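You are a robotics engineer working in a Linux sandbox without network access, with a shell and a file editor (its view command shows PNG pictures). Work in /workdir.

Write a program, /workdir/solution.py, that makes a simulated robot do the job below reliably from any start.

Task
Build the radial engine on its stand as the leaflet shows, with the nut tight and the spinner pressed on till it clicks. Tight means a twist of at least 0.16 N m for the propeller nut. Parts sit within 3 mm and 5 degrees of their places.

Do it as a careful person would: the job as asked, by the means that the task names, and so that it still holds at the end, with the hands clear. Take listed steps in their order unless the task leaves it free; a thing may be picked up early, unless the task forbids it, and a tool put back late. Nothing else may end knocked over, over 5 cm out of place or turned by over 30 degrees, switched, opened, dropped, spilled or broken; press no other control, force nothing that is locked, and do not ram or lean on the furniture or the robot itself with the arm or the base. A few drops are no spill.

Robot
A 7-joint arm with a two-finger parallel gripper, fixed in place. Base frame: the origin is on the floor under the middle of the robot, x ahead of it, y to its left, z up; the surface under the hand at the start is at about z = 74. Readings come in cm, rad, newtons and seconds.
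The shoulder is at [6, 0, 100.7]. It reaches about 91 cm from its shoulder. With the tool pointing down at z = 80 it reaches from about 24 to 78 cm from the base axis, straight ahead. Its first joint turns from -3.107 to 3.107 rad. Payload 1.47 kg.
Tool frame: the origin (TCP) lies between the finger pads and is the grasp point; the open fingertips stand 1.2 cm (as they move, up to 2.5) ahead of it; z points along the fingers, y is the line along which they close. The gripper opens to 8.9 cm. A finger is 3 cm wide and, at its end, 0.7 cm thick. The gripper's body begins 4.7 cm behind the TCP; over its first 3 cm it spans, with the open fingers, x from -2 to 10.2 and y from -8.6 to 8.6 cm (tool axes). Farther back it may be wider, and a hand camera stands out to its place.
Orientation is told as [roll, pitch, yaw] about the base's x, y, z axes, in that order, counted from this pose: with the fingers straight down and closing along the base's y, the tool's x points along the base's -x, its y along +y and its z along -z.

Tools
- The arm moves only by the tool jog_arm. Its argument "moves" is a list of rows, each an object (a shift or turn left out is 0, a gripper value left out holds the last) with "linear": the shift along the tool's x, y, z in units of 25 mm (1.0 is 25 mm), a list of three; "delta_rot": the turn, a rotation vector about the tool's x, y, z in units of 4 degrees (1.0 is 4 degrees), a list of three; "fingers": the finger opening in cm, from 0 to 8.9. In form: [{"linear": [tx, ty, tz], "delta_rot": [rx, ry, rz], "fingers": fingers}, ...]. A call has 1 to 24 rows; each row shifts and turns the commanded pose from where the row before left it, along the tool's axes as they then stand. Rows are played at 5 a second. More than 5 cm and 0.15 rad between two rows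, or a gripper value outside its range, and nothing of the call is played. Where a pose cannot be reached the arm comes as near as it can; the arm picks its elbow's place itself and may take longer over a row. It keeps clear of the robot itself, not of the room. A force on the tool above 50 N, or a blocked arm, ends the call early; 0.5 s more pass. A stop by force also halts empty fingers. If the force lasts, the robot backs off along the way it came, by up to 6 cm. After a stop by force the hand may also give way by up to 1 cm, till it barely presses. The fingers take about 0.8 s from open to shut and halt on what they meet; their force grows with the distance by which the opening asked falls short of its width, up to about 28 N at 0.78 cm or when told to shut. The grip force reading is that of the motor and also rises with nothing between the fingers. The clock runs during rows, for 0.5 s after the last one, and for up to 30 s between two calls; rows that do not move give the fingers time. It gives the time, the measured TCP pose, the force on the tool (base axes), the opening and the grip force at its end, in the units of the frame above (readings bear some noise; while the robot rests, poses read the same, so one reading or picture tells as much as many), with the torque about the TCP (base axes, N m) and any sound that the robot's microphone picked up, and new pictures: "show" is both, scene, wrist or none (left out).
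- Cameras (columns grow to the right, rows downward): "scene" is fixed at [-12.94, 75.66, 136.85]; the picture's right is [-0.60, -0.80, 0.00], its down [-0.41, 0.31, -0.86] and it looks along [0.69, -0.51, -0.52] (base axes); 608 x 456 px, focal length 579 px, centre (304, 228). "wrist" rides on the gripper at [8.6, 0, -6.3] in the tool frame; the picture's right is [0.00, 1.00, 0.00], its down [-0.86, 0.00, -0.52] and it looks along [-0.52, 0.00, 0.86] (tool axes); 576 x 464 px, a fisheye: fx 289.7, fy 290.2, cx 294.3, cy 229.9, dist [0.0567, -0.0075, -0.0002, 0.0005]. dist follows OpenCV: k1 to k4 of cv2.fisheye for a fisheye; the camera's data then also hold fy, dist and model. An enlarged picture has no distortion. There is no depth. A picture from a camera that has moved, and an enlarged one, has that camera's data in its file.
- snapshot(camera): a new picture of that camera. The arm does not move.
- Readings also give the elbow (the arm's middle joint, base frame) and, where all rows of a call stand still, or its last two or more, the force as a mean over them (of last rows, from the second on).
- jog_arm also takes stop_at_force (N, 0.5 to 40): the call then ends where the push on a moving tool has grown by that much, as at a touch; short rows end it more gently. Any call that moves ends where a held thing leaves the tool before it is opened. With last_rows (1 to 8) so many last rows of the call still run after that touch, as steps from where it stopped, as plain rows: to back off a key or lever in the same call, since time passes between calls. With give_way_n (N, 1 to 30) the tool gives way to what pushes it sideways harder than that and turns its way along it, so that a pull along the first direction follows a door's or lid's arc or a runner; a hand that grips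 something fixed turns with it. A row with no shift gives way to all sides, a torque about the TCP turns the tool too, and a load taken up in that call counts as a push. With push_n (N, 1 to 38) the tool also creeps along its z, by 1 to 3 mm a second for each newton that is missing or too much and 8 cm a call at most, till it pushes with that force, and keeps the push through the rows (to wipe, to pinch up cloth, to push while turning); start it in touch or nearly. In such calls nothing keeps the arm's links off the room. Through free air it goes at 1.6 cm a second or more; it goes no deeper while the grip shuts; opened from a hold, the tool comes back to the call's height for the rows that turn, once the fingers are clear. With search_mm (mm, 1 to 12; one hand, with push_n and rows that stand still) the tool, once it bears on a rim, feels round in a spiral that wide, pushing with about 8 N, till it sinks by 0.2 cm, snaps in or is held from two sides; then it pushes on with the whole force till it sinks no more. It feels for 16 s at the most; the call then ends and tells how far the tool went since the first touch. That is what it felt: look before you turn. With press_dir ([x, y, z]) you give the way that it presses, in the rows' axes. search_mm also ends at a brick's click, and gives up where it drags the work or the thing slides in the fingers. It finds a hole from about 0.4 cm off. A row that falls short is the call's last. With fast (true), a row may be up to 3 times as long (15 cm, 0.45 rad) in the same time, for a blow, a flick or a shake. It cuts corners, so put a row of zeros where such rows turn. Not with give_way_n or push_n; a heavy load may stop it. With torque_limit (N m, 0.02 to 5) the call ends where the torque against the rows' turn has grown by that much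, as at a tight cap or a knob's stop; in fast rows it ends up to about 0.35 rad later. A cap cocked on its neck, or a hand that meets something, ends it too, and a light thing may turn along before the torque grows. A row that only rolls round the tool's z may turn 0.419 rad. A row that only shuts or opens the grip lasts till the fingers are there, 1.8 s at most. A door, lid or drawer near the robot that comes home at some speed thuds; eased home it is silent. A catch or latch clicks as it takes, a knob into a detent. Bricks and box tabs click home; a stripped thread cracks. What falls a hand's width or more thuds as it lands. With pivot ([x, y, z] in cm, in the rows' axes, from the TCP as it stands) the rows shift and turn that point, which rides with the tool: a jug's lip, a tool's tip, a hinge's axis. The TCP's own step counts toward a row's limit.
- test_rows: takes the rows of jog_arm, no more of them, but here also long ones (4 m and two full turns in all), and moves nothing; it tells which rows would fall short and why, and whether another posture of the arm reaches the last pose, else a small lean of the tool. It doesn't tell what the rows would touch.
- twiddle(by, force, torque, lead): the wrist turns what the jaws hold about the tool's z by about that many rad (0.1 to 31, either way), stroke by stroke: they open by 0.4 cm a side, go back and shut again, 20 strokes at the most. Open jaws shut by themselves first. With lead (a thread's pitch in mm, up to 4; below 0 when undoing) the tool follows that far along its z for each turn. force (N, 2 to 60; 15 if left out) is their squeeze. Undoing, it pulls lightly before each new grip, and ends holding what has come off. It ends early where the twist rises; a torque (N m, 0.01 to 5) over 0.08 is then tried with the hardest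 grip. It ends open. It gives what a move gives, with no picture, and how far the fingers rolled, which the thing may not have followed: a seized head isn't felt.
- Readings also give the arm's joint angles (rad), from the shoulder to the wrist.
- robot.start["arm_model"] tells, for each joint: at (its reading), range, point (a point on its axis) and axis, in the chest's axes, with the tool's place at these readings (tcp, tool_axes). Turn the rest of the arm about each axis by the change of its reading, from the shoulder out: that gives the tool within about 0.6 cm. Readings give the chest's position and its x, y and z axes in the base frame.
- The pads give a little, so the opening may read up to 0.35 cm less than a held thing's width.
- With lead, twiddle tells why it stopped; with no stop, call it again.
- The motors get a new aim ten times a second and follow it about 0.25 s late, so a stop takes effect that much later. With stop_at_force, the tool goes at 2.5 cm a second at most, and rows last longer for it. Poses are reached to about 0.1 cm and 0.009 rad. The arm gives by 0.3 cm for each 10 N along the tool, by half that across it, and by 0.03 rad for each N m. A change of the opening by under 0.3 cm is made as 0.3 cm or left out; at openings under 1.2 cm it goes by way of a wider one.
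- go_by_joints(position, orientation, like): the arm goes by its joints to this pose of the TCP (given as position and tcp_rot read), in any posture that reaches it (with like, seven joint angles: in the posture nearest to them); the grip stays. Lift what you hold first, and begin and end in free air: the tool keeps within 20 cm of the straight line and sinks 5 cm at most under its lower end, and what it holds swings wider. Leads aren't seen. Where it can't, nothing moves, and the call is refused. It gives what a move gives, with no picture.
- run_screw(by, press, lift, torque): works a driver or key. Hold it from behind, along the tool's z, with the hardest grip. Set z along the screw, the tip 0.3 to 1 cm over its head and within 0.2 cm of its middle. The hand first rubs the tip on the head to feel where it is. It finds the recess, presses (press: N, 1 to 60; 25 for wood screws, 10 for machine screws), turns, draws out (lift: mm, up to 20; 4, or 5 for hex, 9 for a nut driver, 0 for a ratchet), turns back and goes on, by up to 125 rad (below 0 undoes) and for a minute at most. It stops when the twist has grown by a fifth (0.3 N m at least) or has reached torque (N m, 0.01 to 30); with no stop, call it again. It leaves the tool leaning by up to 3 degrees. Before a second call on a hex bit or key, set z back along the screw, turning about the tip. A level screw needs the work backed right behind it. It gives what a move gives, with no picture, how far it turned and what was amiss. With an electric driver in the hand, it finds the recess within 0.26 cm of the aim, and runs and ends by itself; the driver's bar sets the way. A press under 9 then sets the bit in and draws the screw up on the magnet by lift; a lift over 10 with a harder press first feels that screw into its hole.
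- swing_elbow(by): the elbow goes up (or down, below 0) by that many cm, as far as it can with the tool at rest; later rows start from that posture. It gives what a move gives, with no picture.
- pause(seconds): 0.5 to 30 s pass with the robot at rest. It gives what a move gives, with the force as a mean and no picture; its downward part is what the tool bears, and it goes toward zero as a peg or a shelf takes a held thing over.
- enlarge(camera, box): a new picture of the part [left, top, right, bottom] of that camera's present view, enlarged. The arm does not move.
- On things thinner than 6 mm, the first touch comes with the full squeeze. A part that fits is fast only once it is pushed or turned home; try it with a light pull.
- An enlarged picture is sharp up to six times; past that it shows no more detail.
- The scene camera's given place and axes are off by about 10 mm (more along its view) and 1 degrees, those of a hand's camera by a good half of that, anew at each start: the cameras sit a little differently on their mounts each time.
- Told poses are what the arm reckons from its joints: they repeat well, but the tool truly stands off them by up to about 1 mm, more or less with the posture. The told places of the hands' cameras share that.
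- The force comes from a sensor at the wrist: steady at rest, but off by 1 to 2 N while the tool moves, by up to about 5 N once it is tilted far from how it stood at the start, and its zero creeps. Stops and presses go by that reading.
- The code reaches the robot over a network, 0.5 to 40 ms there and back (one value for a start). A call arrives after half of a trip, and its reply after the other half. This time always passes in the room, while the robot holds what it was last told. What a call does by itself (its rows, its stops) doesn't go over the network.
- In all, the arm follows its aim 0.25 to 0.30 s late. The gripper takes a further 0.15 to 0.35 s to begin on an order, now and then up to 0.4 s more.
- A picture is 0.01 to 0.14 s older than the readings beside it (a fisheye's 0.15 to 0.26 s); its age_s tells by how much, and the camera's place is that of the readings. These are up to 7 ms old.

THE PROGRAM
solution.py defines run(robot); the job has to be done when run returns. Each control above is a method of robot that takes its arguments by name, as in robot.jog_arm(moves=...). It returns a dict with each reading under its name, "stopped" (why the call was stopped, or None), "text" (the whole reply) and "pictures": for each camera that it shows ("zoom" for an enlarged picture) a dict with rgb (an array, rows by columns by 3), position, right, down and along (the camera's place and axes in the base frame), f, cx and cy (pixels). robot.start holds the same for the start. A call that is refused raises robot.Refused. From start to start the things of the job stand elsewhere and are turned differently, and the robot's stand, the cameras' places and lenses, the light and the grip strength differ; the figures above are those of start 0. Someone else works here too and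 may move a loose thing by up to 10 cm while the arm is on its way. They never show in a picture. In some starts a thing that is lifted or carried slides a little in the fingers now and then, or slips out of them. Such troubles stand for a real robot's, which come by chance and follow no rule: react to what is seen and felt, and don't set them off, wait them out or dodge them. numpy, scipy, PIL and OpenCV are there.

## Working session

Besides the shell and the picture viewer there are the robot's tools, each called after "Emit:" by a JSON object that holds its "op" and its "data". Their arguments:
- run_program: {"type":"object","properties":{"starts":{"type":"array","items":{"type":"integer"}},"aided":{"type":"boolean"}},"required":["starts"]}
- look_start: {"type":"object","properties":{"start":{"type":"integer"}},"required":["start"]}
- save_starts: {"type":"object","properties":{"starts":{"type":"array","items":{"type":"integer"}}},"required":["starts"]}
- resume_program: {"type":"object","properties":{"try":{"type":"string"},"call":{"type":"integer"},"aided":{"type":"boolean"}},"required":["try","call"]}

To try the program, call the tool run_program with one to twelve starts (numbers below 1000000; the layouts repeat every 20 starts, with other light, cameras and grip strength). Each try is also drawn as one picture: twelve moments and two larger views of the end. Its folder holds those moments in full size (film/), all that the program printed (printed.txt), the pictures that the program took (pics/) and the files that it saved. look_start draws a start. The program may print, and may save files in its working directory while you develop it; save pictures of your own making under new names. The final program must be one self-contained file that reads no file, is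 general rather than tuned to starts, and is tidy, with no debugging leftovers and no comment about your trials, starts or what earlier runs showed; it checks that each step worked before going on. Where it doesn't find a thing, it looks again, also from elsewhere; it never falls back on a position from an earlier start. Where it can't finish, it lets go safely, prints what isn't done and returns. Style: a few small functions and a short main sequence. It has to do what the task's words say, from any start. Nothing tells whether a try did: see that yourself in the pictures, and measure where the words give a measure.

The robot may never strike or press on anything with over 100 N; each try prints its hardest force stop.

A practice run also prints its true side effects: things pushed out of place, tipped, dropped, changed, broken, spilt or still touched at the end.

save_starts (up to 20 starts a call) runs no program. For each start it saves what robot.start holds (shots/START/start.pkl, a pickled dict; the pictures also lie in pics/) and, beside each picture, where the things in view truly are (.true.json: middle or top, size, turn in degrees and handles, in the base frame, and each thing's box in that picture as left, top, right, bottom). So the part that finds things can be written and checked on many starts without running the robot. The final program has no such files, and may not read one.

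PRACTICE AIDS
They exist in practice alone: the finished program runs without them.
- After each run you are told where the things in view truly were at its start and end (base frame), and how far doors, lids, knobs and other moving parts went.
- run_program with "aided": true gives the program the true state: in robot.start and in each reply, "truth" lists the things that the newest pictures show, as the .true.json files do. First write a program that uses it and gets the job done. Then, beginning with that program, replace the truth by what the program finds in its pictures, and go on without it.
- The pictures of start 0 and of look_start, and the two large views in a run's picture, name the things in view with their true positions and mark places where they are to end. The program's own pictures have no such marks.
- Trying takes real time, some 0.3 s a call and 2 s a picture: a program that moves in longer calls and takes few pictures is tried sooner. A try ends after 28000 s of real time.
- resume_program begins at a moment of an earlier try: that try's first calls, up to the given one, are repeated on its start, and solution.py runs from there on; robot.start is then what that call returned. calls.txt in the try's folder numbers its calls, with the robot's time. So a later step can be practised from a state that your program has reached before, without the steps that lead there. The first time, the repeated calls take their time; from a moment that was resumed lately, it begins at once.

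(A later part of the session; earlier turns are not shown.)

```bash
cd /workdir && ls && wc -l src/*.py && cat dev/build.sh && cat src/a_base.py src/b_shapes.py
```

```text
dev
lay.py
lay2.py
mont.py
pics
runs
shots
solution.py
src
start0
v
   80 src/a_base.py
  229 src/b_shapes.py
  311 src/c_vision.py
  116 src/d_arm.py
  215 src/e_plan.py
  397 src/f_job.py
 1348 total
#!/bin/bash
# build.sh [extra files]: joins the sources into solution.py
cd /workdir; cat src/[a-z]_*.py "$@" > solution.py; cat src/[a-z]_*.py > dev/sol.py
"""Builds the radial engine on its stand, in the leaflet's order.

Lengths are in cm, angles in rad, poses are 4 x 4 matrices in the base frame.
Things are found by their colour in a map of the table and measured by fitting
the edges of their models to enlarged pictures of the wrist camera.
"""
import re
from contextlib import suppress
from dataclasses import dataclass, field
from itertools import combinations, product

import cv2
import numpy as np
from scipy.optimize import least_squares
from scipy.spatial import Delaunay, cKDTree
from scipy.spatial.transform import Rotation

PI = np.pi
TABLE = 74.0
SHOULDER = np.array([6.0, 0.0, 100.7])
inv, norm = np.linalg.inv, np.linalg.norm


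class Trouble(Exception):
    """A step did not work."""


# ---------------------------------------------------------------- poses

def frame(place=(0, 0, 0), turn=(0, 0, 0)):
    pose = np.eye(4)
    pose[:3, :3] = Rotation.from_rotvec(turn).as_matrix()
    pose[:3, 3] = place
    return pose


def shift(x=0.0, y=0.0, z=0.0):
    return frame((x, y, z))


def turn(x=0.0, y=0.0, z=0.0):
    return frame(turn=(x, y, z))


def apply(pose, points):
    return np.asarray(points, float) @ pose[:3, :3].T + pose[:3, 3]


def unit(v):
    return v / np.maximum(norm(v, axis=-1, keepdims=True), 1e-9)


def wrap(angle, period=2 * PI):
    return (angle + period / 2) % period - period / 2


def heading(v):
    return np.arctan2(v[1], v[0])


def turn_between(a, b):
    """The rotation vector from pose a to pose b, in a's axes."""
    return Rotation.from_matrix(a[:3, :3].T @ b[:3, :3]).as_rotvec()


def tilt_between(a, b):
    return np.arccos(np.clip(a[:3, 2] @ b[:3, 2], -1, 1))


def distance(a, b):
    return norm(a[:3, 3] - b[:3, 3])


def between(a, b, step, angle):
    """Poses on the straight way from a to b, without a."""
    way, rotation = b[:3, 3] - a[:3, 3], turn_between(a, b)
    count = int(max(norm(way) / step, norm(rotation) / angle)) + 1
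    return [frame(way * s) @ a @ frame(turn=rotation * s) for s in np.arange(1, count + 1) / count]


# ---------------------------------------------------------------- models

@dataclass
class Block:
    """A box from corner low to corner high, in the axes of pose."""
    low: tuple
    high: tuple
    colour: tuple = (1, 1, 1)
    pose: np.ndarray = field(default_factory=frame)

    def at(self, pose):
        return Block(self.low, self.high, self.colour, pose @ self.pose)

    def grown(self, margin):
        return Block(np.subtract(self.low, margin), np.add(self.high, margin), self.colour, self.pose)

    def corners(self):
        return apply(self.pose, list(product(*zip(self.low, self.high))))

    def points(self, step):
        axes = [np.linspace(a, b, int((b - a) / step) + 2) for a, b in zip(self.low, self.high)]
        return apply(self.pose, np.stack(np.meshgrid(*axes), -1).reshape(-1, 3))

    def gap(self, points):
        local = apply(inv(self.pose), points)
        return norm(local - np.clip(local, self.low, self.high), axis=1).min()

    def hides(self, points, eye):
        local, eye = apply(inv(self.pose), points), apply(inv(self.pose), eye)
        ends = [(np.add(corner, inset) - local) / (eye - local + 1e-9)
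                for corner, inset in ((self.low, 0.02), (self.high, -0.02))]
        return np.maximum(np.minimum(*ends).max(-1), 0) < np.minimum(np.maximum(*ends).min(-1), 1)


class Turned:
    """A body of revolution about z, from its outline (radius, height), counter-clockwise."""
    GRID = 0.01

    def __init__(self, outline, colour):
        self.outline, self.colour = np.array(outline, float), colour
        cells = np.round(self.outline / self.GRID).astype(np.int32) + [0, 3]
        section = np.zeros(cells.max(0)[::-1] + 5, np.uint8)
        self.section = cv2.erode(cv2.fillPoly(section, [cells], 1), np.ones((5, 5), np.uint8)) > 0
        self.sides = np.roll(self.outline, -1, 0) - self.outline
        self.normals = unit(self.sides[:, ::-1] * [1, -1])

    def at(self, pose):
        return Turned(self.outline + [0, pose[2, 3]], self.colour)

    @staticmethod
    def circle(radius, z, step):
        angle = np.linspace(0, 2 * PI, int(2 * PI * radius / step) + 8, endpoint=False)
        return np.c_[radius * np.cos(angle), radius * np.sin(angle), np.full(len(angle), z)]

    def points(self, step):
        return np.vstack([self.circle(*(corner + side * s), step)
                          for corner, side in zip(self.outline, self.sides)
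                          for s in np.arange(0, 1, step / norm(side))])

    def edges(self, eye, step):
        """Creases and silhouettes seen from eye, as (points, directions)."""
        for (r, z), side, normal, before in zip(self.outline, self.sides, self.normals,
                                                np.roll(self.normals, 1, 0)):
            if r == 0:
                continue
            ring = self.circle(r, z, step * max(1, r / 3))
            sight = np.c_[ring[:, :2] @ eye[:2] / r - r, eye[2] - ring[:, 2]]
            ring = ring[((sight @ normal) * (sight @ before) < 0) | (normal @ before < 0.87)]
            yield ring, np.cross([0, 0, 1], ring) / r
            if abs(side[1]) > 0.35:
                cosine = (r + side[0] / side[1] * (eye[2] - z)) / max(norm(eye[:2]), 1e-6)
                for sign in (1, -1) if abs(cosine) < 1 else ():
                    ends = [(r, 0, z), (r + side[0], 0, z + side[1])]
                    yield line(*apply(turn(z=heading(eye) + sign * np.arccos(cosine)), ends), step)

    def hides(self, points, eye):
        depth = np.r_[0.06, np.arange(0.12, 2 * self.outline.max(), 0.12)]
        ray = (points[:, None] + unit(eye - points)[:, None] * depth[:, None]) / self.GRID
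        rows = np.clip(ray[..., 2] + 3.5, 0, self.section.shape[0] - 1).astype(int)
        columns = np.clip(np.hypot(ray[..., 0], ray[..., 1]) + 0.5, 0, self.section.shape[1] - 1).astype(int)
        return self.section[rows, columns].any(1)


def line(a, b, step):
    way = np.subtract(b, a)
    count = max(1, int(norm(way) / step))
    return a + way * ((np.arange(count) + 0.5) / count)[:, None], np.tile(unit(way), (count, 1))


def chain(*points):
    return list(zip(points, points[1:]))


def mirrored(lines):
    return np.vstack([lines, np.multiply(lines, [1, -1, 1])])


class Shape:
    """Solids, and the straight edges that show on them. z = 0 is the underside."""

    def __init__(self, solids, lines=(), step=0.15):
        self.solids, self.ends, self.step = solids, np.reshape(lines, (-1, 2, 3)), step
        self.lines = [line(a, b, step) for a, b in lines]
        skins = [solid.points(0.12) for solid in solids]
        self.skin = np.vstack(skins)
        self.colours = np.vstack([np.tile(s.colour, (len(p), 1)) for s, p in zip(solids, skins)])
        self.cloud = self.skin[np.unique(np.round(self.skin / 0.5), axis=0, return_index=True)[1]]
        self.box = Block(self.skin.min(0), self.skin.max(0))
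        self.middle = (self.box.low + self.box.high) / 2
        self.pale = self.colours.mean() > 0.75

    def edges(self, pose, eye, screens=()):
        """Points and directions, in the shape's axes, of the edges that eye sees."""
        local = apply(inv(pose), eye)
        found = self.lines + [e for s in self.solids if isinstance(s, Turned) for e in s.edges(local, self.step)]
        points, directions = (np.vstack(part) for part in zip(*found))
        for solid in self.solids:
            seen = ~solid.hides(points, local)
            points, directions = points[seen], directions[seen]
        for screen in screens:
            seen = ~screen.hides(apply(pose, points), eye)
            points, directions = points[seen], directions[seen]
        return points, directions


# Colours are relative to the table top.
BLACK, GREY, STEEL, SILVER = (0.22, 0.22, 0.23), (0.52, 0.54, 0.58), (0.62, 0.63, 0.67), (0.85, 0.85, 0.85)
RED, ORANGE, BRASS, YELLOW = (0.8, 0.23, 0.22), (1.08, 0.54, 0.22), (0.75, 0.52, 0.1), (1.0, 0.85, 0.3)
COPPER, WOOD, BLUE = (0.68, 0.4, 0.27), (0.8, 0.5, 0.27), (0.32, 0.46, 0.7)

SLOT_ANGLE, SLOT_RADIUS = 2 * PI / 7, 5.77
FLOOR, POST_TOP, SHAFT_TOP = 3.6, 6.0, 14.3


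def bored(outline, colour):
    """The solids of a part that slides on the shaft; its bore looks dark from above."""
    top = outline[-1][1]
    return [Turned([(0.44, 0), *outline, (0.54, top), (0.44, top - 0.1)], colour),
            Block((-0.35, -0.35, 0), (0.35, 0.35, 0.01), BLACK)]


def stand_shape():
    outer, inner, slot, slope = 3.3, 2.92, 0.63, np.tan(PI / 7)
    rim = POST_TOP - 0.1
    solids = [Turned([(0, 0), (6.4, 0), (6.4, 1.6), (4.9, 1.6), (4.9, 1.8), (4.7, 2.0), (0, 2.0)], STEEL),
              Turned([(0, FLOOR), (0.4, FLOOR), (0.4, SHAFT_TOP - 0.2), (0.3, SHAFT_TOP), (0, SHAFT_TOP)], STEEL)]
    blocks = [Block((0, -outer * slope, 3.3), (outer, outer * slope, FLOOR), GREY),
              Block((inner, slot, 3.3), (outer, outer * slope, rim), GREY),
              Block((inner, -outer * slope, 3.3), (outer, -slot, rim), GREY)]
    side = mirrored(
        chain((outer, 0, 3.3), (outer, outer * slope, 3.3))
        + chain((outer, 0, FLOOR), (outer, slot, FLOOR), (outer, slot, rim), (outer, outer * slope, rim))
        + chain((inner, inner * slope, FLOOR), (inner, slot, FLOOR), (inner, slot, rim), (inner, inner * slope, rim))
        + chain((3.22, 3.22 * slope, POST_TOP), (3.22, 0.72, POST_TOP), (3.0, 0.72, POST_TOP),
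                (3.0, 3.0 * slope, POST_TOP)))
    turns = [turn(z=k * SLOT_ANGLE) for k in range(7)]
    return Shape(solids + [block.at(t) for t in turns for block in blocks],
                 np.vstack([apply(t, side) for t in turns]), step=0.3)


def cylinder_shape():
    """Lies along x, from the T-shaped foot to the red rocker covers."""
    solids = [Block((-3.2, -1, 0), (-2.9, 1, 2.4), BLACK), Block((-2.9, -0.6, 0), (-2.44, 0.6, 2.4), BLACK),
              Block((-2.44, -1.2, 0), (-2.14, 1.2, 2.4), BLACK), Block((-2.14, -1.1, 0.7), (0.92, 1.1, 1.7), BLACK),
              Block((-2.14, -0.7, 0.2), (0.92, 0.7, 2.15), BLACK), Block((0.92, -1.25, 0), (2.53, 1.25, 2.4), GREY),
              Block((2.53, 0.2, 0.25), (3.2, 1.12, 2.15), RED), Block((2.53, -1.12, 0.25), (3.2, -0.2, 2.15), RED)]
    foot = [(-3.2, 0), (-3.2, 1), (-2.9, 1), (-2.9, 0.6), (-2.44, 0.6), (-2.44, 1.2), (-2.14, 1.2), (-2.14, 0)]
    head = [(0.92, 0), (0.92, 1.25), (2.53, 1.25), (2.53, 0)]
    lines = [((-2.1, 0.41 + side, 2.3), (0.9, 0.8 + side, 2.3)) for side in (0.105, -0.105)]
    for plan in (foot, head):
        lines += [edge for z in (0, 2.4) for edge in chain(*[(x, y, z) for x, y in plan])]
        lines += [((x, y, 0.2), (x, y, 2.4)) for x, y in plan if y > 0.9]
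    lines += [edge for z in (0.3, 2.1)
              for edge in chain((2.6, 0.2, z), (3.15, 0.2, z), (3.15, 1.12, z), (2.6, 1.12, z))]
    lines += [((3.15, y, 0.4), (3.15, y, 2.0)) for y in (0.2, 1.12)]
    return Shape(solids, mirrored(lines))


def propeller_shape():
    """Lies along x. A blade is told by its half width and its twist along the way."""
    plan = [(1.5, 0.8, 0.2), (3.5, 1.02, 0.47), (6.3, 1.35, 0.47), (10.5, 1.13, 0.26), (12, 0.83, 0.16),
            (13.5, 0.45, 0.08)]
    blade = [Block((x0, -0.9 * min(y0, y1), 0.55), (x1, 0.9 * min(y0, y1), 0.75), YELLOW if x0 == 12 else WOOD)
             for (x0, y0, _), (x1, y1, _) in chain(*plan)]
    lines = [edge for side in (1, -1) for edge in chain(*[(x, side * y, 0.65 + side * z) for x, y, z in plan])]
    return Shape(bored([(1.3, 0), (1.3, 1.3)], WOOD) + blade + [block.at(turn(z=PI)) for block in blade],
                 np.vstack([lines, apply(turn(z=PI), lines)]))


@dataclass(eq=False)
class Kind:
    """A kind of part. seat is its height on the stand; it is gripped across width, with the fingertips
    at the height tips, at one of grips; to fetch it, spare grips (pose, width) will do too."""
    name: str
    shape: Shape
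    seat: float
    width: float
    tips: float
    grips: list = field(default_factory=lambda: ALL_ROUND)
    period: float = 0.0
    spare: list = ()


STAND = stand_shape()
LEAFLET, LEAFLET_LEAN = Block((-0.3, -21, 0), (0, 21, 29.7)), 0.51
LEAFLET_RULES = (20.2, 12.1, -4.05, -20.2)  # the upright lines in its lowest row of pictures
TUBE = [(5.6 + 0.6 * np.cos(a), 0.7 + 0.7 * np.sin(a)) for a in np.arange(24) * PI / 12]
ALL_ROUND = [turn(z=k * PI / 12) for k in range(24)]

EXHAUST = Kind("exhaust ring", Shape([Turned(TUBE, COPPER)]), 1.6, 1.6, 0.15,
               [yaw @ shift(y=5.45) @ turn(z=side) for yaw in ALL_ROUND for side in (0, PI)])
GEAR = Kind("cam gear", Shape(bored([(1.65, 0), (1.65, 1.15), (0.85, 1.15), (0.85, 3.4)], BRASS)), FLOOR, 1.7, 2.4)
CYLINDER = Kind("cylinder", cylinder_shape(), FLOOR, 2.5, 0.3, [shift(x=1.3)], 2 * PI,
                [(shift(x=1.5) @ turn(z=PI), 2.5), (turn(z=PI / 2), 6.4), (turn(z=-PI / 2), 6.4)])
NOSE = Kind("nose case", Shape(bored([(3.6, 0), (3.6, 0.45), (2, 0.8), (2, 2.1), (1.25, 3)], BLUE)),
            POST_TOP, 4.0, 1.2)
IGNITION = Kind("ignition ring", Shape([Turned([(2.05, 0), (2.8, 0), (2.8, 1), (2.2, 1), (2.05, 0.85)], ORANGE)]),
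                6.8, 5.6, 0.25)
DRIVE = Kind("drive washer", Shape(bored([(1.34, 0), (1.34, 1)], SILVER)), 9.0, 2.7, 0.2)
PROPELLER = Kind("propeller", propeller_shape(), 10.0, 2.6, 0.2, [turn(), turn(z=PI)], PI,
                 [(yaw, 2.6) for k, yaw in enumerate(ALL_ROUND) if k % 12 in (1, 2, 10, 11)])
PRESSURE = Kind("pressure washer", Shape(bored([(1.1, 0), (1.1, 0.8)], BLACK)), 11.3, 2.2, 0.2)
NUT = Kind("propeller nut", Shape(bored([(1.34, 0), (1.34, 1.1)], YELLOW)), 12.1, 2.7, 0.25)
SPINNER = Kind("spinner", Shape([Turned([(0, 0), (1.4, 0), (1.4, 1), (1.17, 1.77), (0.72, 2.47), (0.2, 2.9),
                                         (0, 2.9)], RED)]), 13.33, 2.8, 0.25)
ORDER = [EXHAUST, GEAR] + [CYLINDER] * 7 + [NOSE, IGNITION, DRIVE, PROPELLER, PRESSURE, NUT, SPINNER]
PLAINEST_FIRST = [EXHAUST, PROPELLER, NOSE, IGNITION, CYLINDER, SPINNER, PRESSURE, GEAR, NUT, DRIVE]
```

```bash
cd /workdir && cat src/c_vision.py
```

```text
# ---------------------------------------------------------------- pictures

class View:
    """A picture and its camera. mount corrects the told place of the camera."""

    def __init__(self, picture, mount=np.eye(4)):
        self.picture, self.rgb = picture, picture["rgb"]
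        axes = Rotation.from_matrix(np.transpose([picture[k] for k in ("right", "down", "along")]))
        self.told = frame(picture["position"], axes.as_rotvec())
        self.pose = self.told @ mount
        self.focal = np.array([picture["f"], picture.get("fy", picture["f"])])
        self.centre = np.array([picture["cx"], picture["cy"]]) - 0.5
        self.fisheye = picture.get("model") == "fisheye"
        self.log = cv2.GaussianBlur(np.log(self.rgb.astype(np.float32) + 25), (0, 0), 0.8)

    @property
    def eye(self):
        return self.pose[:3, 3]

    def project(self, points, pose=None):
        local = apply(inv(self.pose if pose is None else pose), points)
        if not self.fisheye:
            return local[..., :2] / np.maximum(local[..., 2:], 1e-3) * self.focal + self.centre
        angle = np.arctan2(norm(local[..., :2], axis=-1, keepdims=True), local[..., 2:])
        bent = angle * np.polyval([*self.picture["dist"][::-1], 1], angle ** 2)
        return unit(local[..., :2]) * bent * self.focal + self.centre

    def rays(self, pixels):
        flat = (np.asarray(pixels, float) - self.centre) / self.focal
        if self.fisheye:
            flat = cv2.fisheye.undistortPoints(flat[None], np.eye(3), np.asarray(self.picture["dist"]))[0]
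        return unit(np.c_[flat, np.ones(len(flat))]) @ self.pose[:3, :3].T

    def shows(self, pixels, border=3):
        height, width = self.rgb.shape[:2]
        return ((pixels > border) & (pixels < [width - border, height - border])).all(-1)

    def scale(self, point):
        """Pixels per cm at point."""
        return self.focal[0] / apply(inv(self.pose), point)[2]

    def outline(self, points, directions):
        """Pixels and unit normals of edge points."""
        pixels = self.project(points)
        return pixels, unit(self.project(points + 0.01 * directions) - pixels)[:, ::-1] * [-1, 1]

    def nearest_edges(self, pixels, normals, reach):
        """How far along each normal the picture has an edge, and how clear it is (0 to 1)."""
        steps = np.arange(-int(2 * reach) - 3, int(2 * reach) + 4)
        sideways = normals[:, None, ::-1] * [1, -1] * np.array([-2, 0, 2])[:, None]
        grid = pixels[:, None, None] + normals[:, None, None] * steps[:, None, None] + sideways[:, None]
        profile = sample(self.log, grid.reshape(len(pixels), -1, 2)).reshape(len(pixels), -1, 3, 3).mean(2)
        slope = norm(profile[:, 2:] - profile[:, :-2], axis=2)
        left, middle, right, steps = slope[:, :-2], slope[:, 1:-1], slope[:, 2:], steps[2:-2]
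        peak = (middle >= left) & (middle > right)
        best = (peak * middle / (middle + 0.12) * np.exp(-0.5 * (steps / reach) ** 2)).argmax(1)
        left, middle, right, peak = (a[np.arange(len(best)), best] for a in (left, middle, right, peak))
        fraction = np.clip(0.5 * (left - right) / np.minimum(left - 2 * middle + right, -1e-6), -0.5, 0.5)
        return steps[best] + fraction, peak * middle ** 2 / (middle ** 2 + 0.06 ** 2)


def sample(image, pixels):
    pixels = pixels.astype(np.float32)
    return cv2.remap(image, pixels[..., 0], pixels[..., 1], cv2.INTER_LINEAR, borderMode=cv2.BORDER_REPLICATE)


def moved(pose, change, axes, centre):
    """pose, shifted and turned about centre (in its own axes) by six numbers in the given axes."""
    pivot = frame(apply(pose, centre))
    return pivot @ frame(axes @ change[:3], axes @ change[3:]) @ inv(pivot) @ pose


def refine(view, shape, guess, spread, axes=np.eye(3), screens=(), reach=0.2):
    """Fits a shape's edges to a picture, starting within about reach of the truth.

    spread says how far the pose may differ from the guess, along and about the axes.
    Returns the pose and the share of the edges that were found (0 to 1).
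    """
    change, quality = np.zeros(6), 0.0
    scale = view.scale(apply(guess, shape.middle))
    finest = max(1.2, 0.02 * scale)

    def pose(change):
        return moved(guess, change, axes, shape.middle)

    for count, width in enumerate(np.r_[np.geomspace(max(reach * scale, finest), finest, 9), finest, finest]):
        if count % 4 == 0:
            points, directions = shape.edges(pose(change), view.eye, screens)
            inside = view.shows(view.project(apply(pose(change), points)))
            points, directions = points[inside], directions[inside]
            if len(points) < 20:
                return guess, 0.0
        pixels, normals = view.outline(apply(pose(change), points), directions @ pose(change)[:3, :3].T)
        offsets, clear = view.nearest_edges(pixels, normals, width)
        slopes = np.array([((view.project(apply(pose(change + d), points)) - pixels) * normals).sum(1) / 1e-4
                           for d in np.eye(6) * 1e-4])
        weights = clear / (1 + (1.5 * offsets / width) ** 2) / width ** 2
        prior = 1 / np.square(np.maximum(spread, 1e-5))
        change += np.linalg.solve(slopes * weights @ slopes.T + np.diag(prior),
                                  slopes * weights @ offsets - prior * change)
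        quality = np.mean(clear * np.exp(-0.5 * (offsets / max(1.2, 0.03 * scale)) ** 2))
    return pose(change), quality


def slide(view, shape, guesses, radius, plane=(0, 0, 1), screens=(), keep=4):
    """Slides the guesses by up to radius (down and across the picture); yields the best fits, moved within plane."""
    shrink = min(1.0, 14 / view.scale(guesses[0][:3, 3]))
    small = cv2.resize(view.log, None, fx=shrink, fy=shrink, interpolation=cv2.INTER_AREA)
    dx, dy = (cv2.Sobel(small, cv2.CV_32F, *order) / 4 for order in ((1, 0), (0, 1)))
    strength = np.sqrt((dx ** 2 + dy ** 2).sum(2))
    span = (np.multiply(radius, (1, 1)) * shrink * view.scale(guesses[0][:3, 3])).astype(int) + 1
    maps = []
    for angle in np.arange(8) * PI / 8:
        along = norm(dx * np.cos(angle) + dy * np.sin(angle), axis=2)
        response = ((along / (strength + 1e-6)) ** 4 - 0.25) * strength / (strength + 0.12)
        maps.append(np.pad(cv2.GaussianBlur(response, (0, 0), 0.7), span[:, None]))
    windows = np.lib.stride_tricks.sliding_window_view(np.array(maps), 2 * span + 1, axis=(1, 2))
    peaks = []
    for guess in guesses:
        points, directions = shape.edges(guess, view.eye, screens)
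        pixels, normals = view.outline(apply(guess, points), directions @ guess[:3, :3].T)
        inside = view.shows(pixels, 1 / shrink + 1)
        if inside.sum() < 20:
            continue
        marks = np.c_[np.round(heading(normals.T) * 8 / PI) % 8, (pixels[:, ::-1] + 0.5) * shrink]
        marks = np.unique(marks[inside].astype(int), axis=0)
        score = windows[tuple(marks.T)].sum(0) / np.sqrt(len(marks))
        peaks += [(score[tuple(cell)], guess, (cell - span)[::-1] / shrink)
                  for cell in np.argwhere(score == cv2.dilate(score, np.ones((3, 3))))]
    for _, guess, step in sorted(peaks, key=lambda peak: -peak[0])[:keep]:
        middle = apply(guess, shape.middle)
        ray = view.rays([view.project(middle) + step])[0]
        yield frame(view.eye + ray * ((middle - view.eye) @ plane) / (ray @ plane) - middle) @ guess


def best_fit(view, shape, guesses, radius, spread, axes=np.eye(3), screens=()):
    """The best pose near any of the guesses, and its quality. Guesses slide square to the axes' z."""
    fits = [(guesses[0], 0.0)]
    for span in (radius, np.minimum(radius, 0.6)):
        starts = slide(view, shape, guesses, span, axes[:, 2], screens)
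        fits += [refine(view, shape, start, spread, axes, screens, reach=0.12) for start in starts]
        fits.sort(key=lambda fit: -fit[1])
        guesses = [fits[0][0]]
    return fits[0]


def calibrate(views, stands, doubt):
    """A correction (of about doubt cm) of the camera's seat, and the stand's pose, that agree with all views of it."""
    marks = np.vstack([Turned.circle(3.3, POST_TOP, 3), Turned.circle(5.5, 1.8, 6), [[0, 0, SHAFT_TOP]] * 8])
    seen = [view.project(apply(stand, marks)) for view, stand in zip(views, stands)]

    def stand(x):
        return frame((x[0], x[1], TABLE + x[2]), (0, 0, x[3]))

    def errors(x):
        misses = [view.project(apply(stand(x), marks), view.pose @ frame(x[4:7], x[7:])) - pixels
                  for view, pixels in zip(views, seen)]
        return np.r_[np.ravel(misses) / 3, x[2] / 0.1, x[4:7] / doubt, x[7:] * 50 / doubt]

    fit = least_squares(errors, np.r_[stands[0][:2, 3], 0, heading(stands[0][:, 0]), np.zeros(6)], loss="soft_l1")
    return frame(fit.x[4:7], fit.x[7:]), stand(fit.x), 3 * np.sqrt(np.mean(fit.fun[:-7] ** 2))


# ---------------------------------------------------------------- the map of the table

def tones(ratio):
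    """Lightness and two hues from colours relative to the table top."""
    mix = np.array([[0.33, 0.34, 0.33], [1.0, -1.0, 0.0], [0.5, 0.5, -1.0]])
    return ((ratio - 1) @ mix.T).astype(np.float32)


def grid(pose, xs, ys):
    return apply(pose, np.stack(np.meshgrid(xs, ys, 0, indexing="ij"), -1)[:, :, 0])


def stitch(views, places, screens, treat):
    """The treated views, laid over the places; each place is taken from the steepest view of it."""
    total, weights = 0, 1e-30
    for view in views:
        pixels = view.project(places)
        usable = view.shows(pixels) & (pixels[..., 1] < view.centre[1] + 40)
        usable &= norm(pixels - view.centre, axis=-1) < 300
        for screen in screens:
            usable[usable] = ~screen.hides(places[usable], view.eye)
        slant = norm(places[..., :2] - view.eye[:2], axis=-1) / (view.eye[2] - TABLE)
        weight = (usable * np.exp(-6 * slant ** 2))[..., None]
        total, weights = total + weight * treat(sample(view.rgb, pixels)), weights + weight
    return (total / weights).astype(np.float32)


def find_front(views):
    """The table's front edge, as a pose whose x points onto the table."""
    middle = np.mean([view.eye for view in views], 0)
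    places = grid(shift(middle[0], middle[1], TABLE), *[np.arange(-60, 60, 0.4)] * 2)
    light = np.log(stitch(views, places, [], lambda image: image).mean(2) + 1)
    slopes = np.stack(np.gradient(np.where(light > 0, light, np.nan)), -1)
    steep = norm(slopes, axis=-1) > 0.04
    points, brighter, best = places[steep][:, :2], unit(slopes[steep]), (0, None)
    for yaw in heading(middle) + np.arange(-1.4, 1.4, 0.005):
        inward = np.array([np.cos(yaw), np.sin(yaw)])
        counts, depths = np.histogram(points[brighter @ inward > 0.9] @ inward, np.arange(0, middle[:2] @ inward, 0.4))
        counts = counts[1:] + counts[:-1]
        if len(counts) and counts.max() > best[0]:
            best = counts.max(), turn(z=yaw) @ shift(depths[counts.argmax() + 1], np.cross([*inward, 0], middle)[2], TABLE)
    return best[1] if best[0] > 100 else None


class TableMap:
    """The table from above, without what the screens hide."""
    CELL = 0.2

    def __init__(self, views, front, screens=()):
        self.front = front
        self.places = grid(front @ shift(z=1), np.arange(0.6, 62, self.CELL), np.arange(-70, 70, self.CELL))
        self.tones = stitch(views, self.places, screens, self.against_table)
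        self.open = norm(self.places[..., :2] - SHOULDER[:2], axis=-1) < 92

    @staticmethod
    def against_table(image):
        coarse = cv2.resize(image, None, fx=0.25, fy=0.25, interpolation=cv2.INTER_AREA)
        return tones((image + 8.0) / (cv2.resize(cv2.medianBlur(coarse, 29), image.shape[1::-1]) + 8.0))

    def likeness(self, shape, pose):
        """For each cell, how much it looks like the shape lying there in that pose (up to 1)."""
        points = apply(pose, shape.skin)
        order = np.argsort(points[:, 2])
        cells = np.round(points[order, :2] / self.CELL).astype(int)
        half = np.abs(cells).max() + 6
        template, window = np.zeros((2 * half + 1,) * 2 + (3,), np.float32), np.zeros((2 * half + 1,) * 2, np.float32)
        template[tuple((cells + half).T)], window[tuple((cells + half).T)] = tones(shape.colours[order]), 1
        template = cv2.GaussianBlur(template, (0, 0), 0.8)
        window = cv2.dilate(window, cv2.getStructuringElement(cv2.MORPH_ELLIPSE, (11, 11)))
        common = cv2.filter2D(self.tones[..., 0], -1, template[..., 0], borderType=cv2.BORDER_CONSTANT)
        for k in (1, 2):
            common += cv2.filter2D(self.tones[..., k], -1, template[..., k], borderType=cv2.BORDER_CONSTANT)
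        energy = cv2.filter2D((self.tones ** 2).sum(2), -1, window, borderType=cv2.BORDER_CONSTANT)
        return 2 * common / (energy + (template ** 2).sum())

    def bores(self):
        """For each cell, how much darker it is than all round it."""
        light = cv2.GaussianBlur(self.tones[..., 0], (0, 0), 0.8)
        ring = cv2.circle(np.zeros((9, 9), np.uint8), (4, 4), 4, 1)
        return 4 * (cv2.erode(light, ring) - light)

    def wipe(self, points, margin=1.0):
        """Takes a known thing off the map."""
        near = (norm(self.places - points.mean(0), axis=-1) < 25)
        near[near] = cKDTree(points[:, :2]).query(self.places[near][:, :2])[0] < margin
        self.tones[near], self.open[near] = 0, False

    def find(self, shape, period=0, count=1, doubted=()):
        """The likeliest (likeness, pose) of a shape that looks the same after each period of turn."""
        yaws = np.arange(0, period, 0.7 / shape.box.high[0]) if period else [0.0]
        scores = np.array([self.bores() if shape.pale else self.likeness(shape, turn(z=yaw)) for yaw in yaws])
        best, found = scores.max(0), []
        trust = 0.7 ** sum(norm(self.places[..., :2] - place[:2], axis=-1) < 2 for place in doubted)
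        for _ in range(count):
            cell = np.unravel_index((best * (best > 0.55) * trust * self.open).argmax(), best.shape)
            yaw = heading(self.front[:, 0]) + yaws[scores[:, *cell].argmax()]
            if best[cell] > 0.55 and self.open[cell]:
                found.append((best[cell], shift(*self.places[cell][:2], TABLE) @ turn(z=yaw)))
                self.wipe(apply(found[-1][1], shape.cloud))
        return found


def raised_points(views):
    """Points well above the table, from features that two views share."""
    sift, matcher, found = cv2.SIFT_create(), cv2.BFMatcher(), [np.zeros((0, 3))]
    features = []
    for view in views:
        grey = cv2.resize(cv2.cvtColor(view.rgb, cv2.COLOR_RGB2GRAY), None, fx=2, fy=2, interpolation=cv2.INTER_CUBIC)
        keys, codes = sift.detectAndCompute(cv2.normalize(grey, None, 0, 255, cv2.NORM_MINMAX), None)
        if len(keys) > 10:
            features.append((view.eye, view.rays([np.divide(key.pt, 2) - 0.25 for key in keys]), codes))
    for (eye, rays, codes), (eye2, rays2, codes2) in combinations(features, 2):
        pairs = [(a.queryIdx, a.trainIdx) for a, b in matcher.knnMatch(codes, codes2, k=2)
                 if a.distance < 0.75 * b.distance]
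        if not pairs:
            continue
        one, two = rays[[a for a, _ in pairs]], rays2[[b for _, b in pairs]]
        cross = np.cross(one, two)
        depth = (np.cross(eye2 - eye, two) * cross).sum(1) / np.maximum((cross ** 2).sum(1), 1e-9)
        points = eye + one * depth[:, None]
        good = (np.abs(unit(cross) @ (eye2 - eye)) < 0.5) & (norm(cross, axis=1) > 0.12) & (depth > 15)
        found.append(points[good & (points[:, 2] > TABLE + 2) & (points[:, 2] < TABLE + 32)])
    return np.vstack(found)


def find_leaflet(views):
    """The leaflet as a block that leans away from the views, or None."""
    points = raised_points(views) - [0, 0, TABLE]
    outward = heading(np.mean([view.eye for view in views], 0))
    best, pose = [], None
    for yaw in outward + np.arange(-1.4, 1.4, 0.01):
        board = turn(z=yaw) @ turn(y=LEAFLET_LEAN)
        local = apply(inv(board), points)
        near = np.abs(local[:, :1] - local[:, 0]) < 0.5
        if near.any() and near.sum(1).max() > len(best):
            best, pose = local[near[near.sum(1).argmax()]], board
    if len(best) < 30:
        return None
    depth, side, _ = np.median(best, 0)
    pose = shift(z=TABLE) @ pose @ shift(depth, side, depth * np.tan(LEAFLET_LEAN))
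    across = np.arange(-40, 40, 0.1)
    row = stitch(views, grid(pose @ turn(y=-PI / 2), np.arange(1.5, 9, 0.2), across), [], lambda image: image)
    light = np.log(row.mean(2) + 1)
    darker = np.median(np.minimum(np.roll(light, 4, 1), np.roll(light, -4, 1)) - light, axis=0).clip(0, 0.05)
    rules = (np.abs(across[:, None] - LEAFLET_RULES) < 0.15).any(1)
    return LEAFLET.at(pose @ shift(y=across[np.correlate(darker, rules, "same").argmax()]))
```

```bash
cd /workdir && cat src/d_arm.py src/e_plan.py
```

```text
# ---------------------------------------------------------------- the arm

UPRIGHT = turn(x=PI)
OPEN, PAD, PALM = 8.9, 1.55, 4.75


def fingertip(width):
    """How far the fingertips stand ahead of the TCP."""
    return np.sqrt(5.9 ** 2 - (width / 2 - 0.75) ** 2) - 3.38


def fingers(width):
    tip, y = fingertip(width), width / 2
    finger = [Block((-PAD, y, tip - 4.1), (PAD, y + 0.75, tip)), Block((-0.9, y, tip - 5.3), (0.9, y + 1.5, tip - 0.8)),
              Block((-1.3, y, tip - 7), (1.3, y + 3.3, tip - 4.8)),
              Block((-1.3, 4, tip - 10), (1.3, 5.5 + 0.8 * y, tip - 6.2))]
    return finger + [block.at(turn(z=PI)) for block in finger]


BODY = [Block((-2.9, -5.3, -8), (2.9, 5.3, -PALM)), Block((-3.8, -5.3, -18), (3.8, 5.3, -8)),
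        Block((-5.8, -1.9, -12.5), (0, 1.9, -8.4)), Block((7.3, -2.2, -11), (11.5, 2.2, -5.8)),
        Block((0, -1.5, -16), (10, 1.5, -9)), Block((-7, -7, -33), (7, 7, -18))]
SIGHT = Block((2.9, -1.5, -9), (7.3, 1.5, -PALM))  # the camera looks at what is to be taken through here


def posture(pose):
    """Bearing and radius from the shoulder, height, spin of the wrist, and the tool's lean about its x and y."""
    upright = frame(turn=unit(np.cross(pose[:3, 2], UPRIGHT[:3, 2])) * tilt_between(pose, UPRIGHT)) @ pose
    way = pose[:3, 3] - SHOULDER
    return np.r_[heading(way), norm(way[:2]), pose[2, 3], wrap(heading(way) - heading(upright[:, 0])),
                 turn_between(upright, pose)[:2]]


def posed(bearing, radius, z, spin, roll=0.0, pitch=0.0):
    place = shift(*SHOULDER[:2], z) @ turn(z=bearing) @ shift(radius)
    return place @ turn(z=-spin) @ UPRIGHT @ turn(roll, pitch)


def in_reach(pose, limit=63.0):
    flange = apply(pose, (0, 0, -24.7)) - SHOULDER
    stretch = norm(flange - 7.6 * unit(flange - (flange @ pose[:3, 2]) * pose[:3, 2]))
    _, radius, _, spin, *_ = posture(pose)
    return stretch < (limit if abs(spin) < 2.6 else 58.0) and radius > 22


class Arm:
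    """Keeps the pose last asked for (aim) and the pose last read (pose)."""

    def __init__(self, robot):
        self.robot, self.mount, self.clicked = robot, np.eye(4), False
        self.note(robot.start)
        self.lens = View(robot.start["pictures"]["wrist"])
        self.camera = inv(self.pose) @ self.lens.told

    def note(self, reply):
        self.reply, self.width, self.joints = reply, reply["grip_width"], reply["joint angles"]
        self.pose = frame(reply["position"], Rotation.from_euler("xyz", reply["tcp_rot"]).as_rotvec()) @ turn(y=PI)
        self.aim = self.pose
        self.clicked |= bool(re.search("heard:.*(snap|click)", reply["text"]))

    def call(self, control, **arguments):
        try:
            return getattr(self.robot, control)(**arguments)
        except self.robot.Refused as refusal:
            raise Trouble(f"{control} was refused: {refusal}") from None

    def act(self, control, **arguments):
        """Uses a control; returns why it stopped early, if it did."""
        self.note(self.call(control, **arguments))
        return self.reply["stopped"]

    def jog(self, path, **options):
        rows = [{"linear": (apply(inv(a), b[:3, 3]) / 2.5).tolist(),
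                 "delta_rot": (np.degrees(turn_between(a, b)) / 4).tolist()} for a, b in chain(self.aim, *path)]
        for first in range(0, len(rows), 24):
            if self.act("jog_arm", moves=rows[first:first + 24], **options):
                break
        return self.reply["stopped"]

    def move(self, *poses, step=3.0):
        """Goes straight from pose to pose through free air."""
        goal = poses[-1]
        for way in (poses, [goal]):
            if self.jog([pose for a, b in chain(self.aim, *way) for pose in between(a, b, step, 0.14)] + [goal]):
                raise Trouble(self.reply["stopped"])
            if distance(self.pose, goal) < 0.6 and norm(turn_between(self.pose, goal)) < 0.06:
                self.aim = frame((goal - self.pose)[:3, 3] / 2) @ self.pose
                self.aim = self.aim @ frame(turn=turn_between(self.pose, goal) / 2)
                return
        raise Trouble("the arm fell short")

    def feel(self, pose, force=5.0, step=0.3, **options):
        """Goes gently towards pose; tells whether it got there without a touch."""
        return not self.jog(between(self.aim, pose, step, 0.02), stop_at_force=force, **options)

    def grip(self, width):
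        self.act("jog_arm", moves=[{"fingers": float(np.clip(width, 0, OPEN))}])

    def holds(self):
        return self.width > 0.8 and self.reply["finger_force"] > 8

    def look(self, centre=None, radius=None):
        """A picture from the wrist at rest: all of its view, or enlarged round centre."""
        self.act("pause", seconds=1.0)
        if centre is None:
            return View(self.call("snapshot", camera="wrist")["pictures"]["wrist"], self.mount)
        ball = centre + radius * np.r_[np.eye(3), -np.eye(3)] @ (self.pose @ self.camera)[:3, :3].T
        pixels = np.clip(self.lens.project(ball, self.pose @ self.camera @ self.mount), 0, self.lens.rgb.shape[1::-1])
        box = np.r_[pixels.min(0), pixels.max(0)].tolist()
        return View(self.call("enlarge", camera="wrist", box=box)["pictures"]["zoom"], self.mount)

    def looking_at(self, point, span, yaw, pitch=0.0):
        """The tool pose that has point in the middle of the picture, span from the camera."""
        return frame(point) @ turn(z=yaw) @ UPRIGHT @ turn(y=pitch) @ frame(-apply(self.camera, (0, 0, span)))


# ---------------------------------------------------------------- planning

LIFT = 4.2


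@dataclass(eq=False)
class Part:
    """grasp is how the part was taken; hold is the tool's pose in its axes as last measured."""
    kind: Kind
    pose: np.ndarray
    grasp: "Grasp" = None
    hold: np.ndarray = None

    def cloud(self):
        return apply(self.pose, self.kind.shape.cloud)

    def load(self):
        """The room that the part takes up while it is held, in the tool's axes."""
        return [self.kind.shape.box.at(inv(self.grasp.tool))]


class Bench:
    """What is known of the table and of the things on it."""

    def __init__(self, bearing):
        self.bearing, self.front, self.leaflet, self.stand = bearing, None, None, None
        self.loose, self.built, self.mistakes = [], [], []
        self.held, self.placed, self.sweeps = None, None, 0

    def mounted(self):
        """The parts on the stand, with the one that has been let go there but is not yet checked."""
        return self.built + [self.placed] * (self.placed is not None)

    def engine(self):
        """The stand and what is built on it, as one shape."""
        members = [(STAND, shift())] + [(part.kind.shape, inv(self.stand) @ part.pose) for part in self.built]
        return Shape([solid.at(pose) for shape, pose in members for solid in shape.solids],
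                     np.vstack([apply(pose, shape.ends) for shape, pose in members]), STAND.step)

    def move_stand(self, pose):
        for part in self.mounted():
            part.pose = pose @ inv(self.stand) @ part.pose
        self.stand = pose

    def obstacles(self, without=None):
        clouds = [part.cloud() for part in self.loose + self.mounted() if part is not without]
        if self.leaflet is not None:
            clouds.append(self.leaflet.points(1.5))
        if self.stand is not None:
            clouds.append(apply(self.stand, STAND.cloud))
        return np.vstack(clouds + [np.zeros((1, 3))])

    def seats(self, kind, grasp):
        """The poses in which a part that is held so may end."""
        seat = self.stand @ shift(z=kind.seat)
        sides = [seat @ turn(z=k * SLOT_ANGLE) for k in range(7)]
        if kind is EXHAUST:
            return [side @ turn(z=-heading(grasp.tool[:, 3])) for side in sides]
        if kind is CYLINDER:
            slots = [side @ shift(SLOT_RADIUS) for side in sides]
            return [slot for slot in slots if all(distance(slot, part.pose) > 2 for part in self.built)]
        if kind is PROPELLER:
            return [seat @ turn(z=heading(self.front[:, 1]) - heading(seat[:, 0]) + half) for half in (0, PI)]
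        return [seat @ yaw for yaw in ALL_ROUND]


def gap(pose, blocks, points):
    """The least distance of the blocks, which ride on pose, from the points."""
    local = apply(inv(pose), points[norm(points - apply(pose, (0, 0, -10)), axis=1) < 28])
    return min(block.gap(local) for block in blocks) if len(local) else np.inf


def is_free(pose, blocks, points, margin):
    lowest = min(apply(pose, block.corners())[:, 2].min() for block in blocks)
    return lowest > TABLE + margin / 8 - 0.1 and gap(pose, blocks, points) > margin


def route(arm, goal, points, load):
    """Poses from the arm's aim to goal, round the shoulder and as low as the things in the way allow."""
    start, end = posture(arm.aim), posture(goal)
    start[3] = arm.joints[6] + wrap(start[3] - arm.joints[6])
    if abs(start[3] + wrap(end[3] - start[3])) < PI + 0.1:
        end[3] = start[3] + wrap(end[3] - start[3])
    count = int(np.abs((end - start) / [0.035, 2, np.inf, 0.12, 0.1, 0.1]).max()) + 2
    shares = np.linspace(0, 1, count)
    steps, blocks = start + shares[:, None] * (end - start), BODY + fingers(arm.width) + load
    steps[:, 1] -= np.sin(PI * shares) * max(0, min(start[1], end[1]) - 60) * min(1, count / 15)
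    steps[1:-1, 2] = min(start[2], end[2]) if load else steps[1:-1, 2]
    for step in steps[1:-1]:
        while not is_free(posed(*step), blocks, points, 1.5):
            step[2] += 1
    steps[:, 2] = (steps[:, 2] - 2.5 * np.abs(np.arange(count) - np.arange(count)[:, None])).max(1)
    return [posed(*step) for step in steps] + [goal]


def travel(arm, bench, goal):
    arm.move(*route(arm, goal, bench.obstacles(), bench.held.load() if bench.held else []), step=4.5)


@dataclass
class Grasp:
    """The tool's pose in the axes of a part, and the width between the fingers there."""
    tool: np.ndarray
    width: float
    room: float = 0.8

    @property
    def opening(self):
        return min(OPEN, self.width + 2 * self.room)


def mounting_grasps(kind):
    """From straight above; at the exhaust ring the hand leans outward, to keep clear of the crankcase."""
    if kind is not EXHAUST:
        return [pitched(grip, kind.tips, kind.width, 0.0) for grip in kind.grips]
    return [Grasp(grip @ shift(z=0.7) @ turn(x=-0.2 * unit(grip[:2, 3]) @ grip[:2, 1]) @ UPRIGHT
                  @ shift(z=0.25 - fingertip(kind.width)), kind.width, 0.5) for grip in kind.grips]


def pitched(grip, tips, width, pitch):
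    """A grasp with the hand pitched about its closing line and the fingers' lowest edge at the height tips."""
    behind = np.copysign(min(PAD * np.cos(pitch), 0.25 / max(np.tan(abs(pitch)), 1e-6)), pitch)
    corner = shift(np.copysign(PAD, pitch), 0, -fingertip(width))
    return Grasp(grip @ shift(-behind, 0, tips) @ UPRIGHT @ turn(y=pitch) @ corner, width)


def can_take(pose, grasp, points, margin=0.4, stretch=63.0):
    blocks, tool = BODY + [SIGHT] + fingers(grasp.opening), pose @ grasp.tool
    return (in_reach(tool, stretch) and in_reach(shift(z=4) @ tool, stretch)
            and all(is_free(tool @ shift(z=-back), blocks, points, margin) for back in (0, 2, 4.5, 8)))


def effort(arm, tool):
    """Favours poses near the wrist's present spin and far from its stops."""
    spin = posture(tool)[3]
    return abs(spin - posture(arm.aim)[3]) + 2 * max(0, abs(spin) - 1.5)


def plan_mount(arm, part, points):
    """The easiest grasp in which the part can go straight on to the stand, or None."""
    grasps = sorted(mounting_grasps(part.kind), key=lambda grasp: effort(arm, part.pose @ grasp.tool))
    return next((grasp for margin in (1.2, 0.4) for grasp in grasps if can_take(part.pose, grasp, points, margin)), None)


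def plan_fetch(arm, part, points):
    """The least pitched grasp that gets at the part, if need be askew or with the arm stretched; or None."""
    kind = part.kind
    grips = sorted([(grip, kind.width) for grip in kind.grips] + list(kind.spare),
                   key=lambda grip: effort(arm, part.pose @ grip[0] @ UPRIGHT))
    points = np.vstack([points, part.cloud()])
    for (stretch, short), skew, pitch in product(((63, 0), (64.4, 0), (64.4, 0.4), (64.7, 0.8)),
                                                 (0, 0.2, -0.2, 0.4, -0.4)[:5 if kind is CYLINDER else 1],
                                                 (0.0, 0.2, -0.2, 0.4, -0.4, 0.55, 0.7, 0.85, 1.0)):
        for (grip, width), room in product(grips, (0.8, 1.4, 3.0)):
            grasp = Grasp(pitched(grip @ turn(z=skew) @ shift(-short), kind.tips, width, pitch).tool, width, room)
            if can_take(part.pose, grasp, points, 0.5, stretch):
                return grasp
    return None


def plan_grasp(arm, bench, part):
    """A grasp (or None), and whether the part can be mounted in it."""
    points = bench.obstacles(part)
    grasp = plan_mount(arm, part, points)
    return grasp or plan_fetch(arm, part, points), grasp is not None


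def plan_lift(bench, part):
    """Poses that lift the held part off the table, by a way aside where something overhangs it."""
    tool, points = part.pose @ part.grasp.tool, bench.obstacles()
    above = points[points[:, 2] > part.cloud()[:, 2].max() + 0.5]
    for reach, angle in product(np.arange(0, 8, 1.5), np.arange(12) * PI / 6):
        aside = shift(reach * np.cos(angle), reach * np.sin(angle), 0.8) @ tool
        if (all(gap(shift(z=z) @ aside, part.load(), above) > 0.7 for z in np.arange(6))
                and (not reach or in_reach(shift(z=LIFT) @ aside) and all(
                    gap(pose, BODY + fingers(part.grasp.width) + part.load(), points) > 0.2
                    for pose in between(shift(z=0.8) @ tool, aside, 1, 1)))):
            return shift(z=0.8) @ tool, aside, shift(z=LIFT - 0.8) @ aside
    return shift(z=0.8) @ tool, shift(z=LIFT) @ tool


def plan_set_down(bench, part, grasp):
    """A free place near the part where it can be put down in this grasp and then taken to be mounted."""
    points = bench.obstacles(part)
    shadows = cKDTree(points[:, :2])
    places = grid(bench.front, np.arange(7, 40, 2.5), np.arange(-50, 50, 2.5)).reshape(-1, 3)
    places = places[np.abs(norm(places[:, :2] - SHOULDER[:2], axis=1) - 50) < 13]
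    places = places[shadows.query(places[:, :2])[0] > 4.5]
    places = places[np.argsort(norm(places - part.pose[:3, 3], axis=1))]
    for place, spin in product(places, (0, 0.8, -0.8, 1.6, -1.6, 2.4, -2.4)):
        swing = heading(place - SHOULDER) - heading(part.pose[:3, 3] - SHOULDER) + spin
        pose = frame(place) @ turn(z=heading(part.pose[:, 0]) + swing)
        cloud = apply(pose, part.kind.shape.cloud)
        if (shadows.query(cloud[:, :2])[0].min() > 2.5 and apply(inv(bench.front), cloud)[:, 0].min() > 3
                and can_take(pose, grasp, points, 1.0)
                and any(can_take(pose, other, points, 1.2) for other in mounting_grasps(part.kind))):
            return pose
    raise Trouble(f"no free place for the {part.kind.name}")


def drop_height(bench, tool):
    """How far over this pose the hand has to let go, so that its body clears the shaft."""
    points = bench.obstacles()
    return next((z for z in np.arange(0, 2, 0.15) if gap(shift(z=z) @ tool, BODY, points) > 0.25), np.inf)


def plan_seat(arm, bench, part):
    """Where the held part is to end."""
    def cost(seat):
        tool = seat @ part.grasp.tool
        return not in_reach(tool), effort(arm, tool) + 20 * drop_height(bench, tool)

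    return min(bench.seats(part.kind, part.grasp), key=cost)
```

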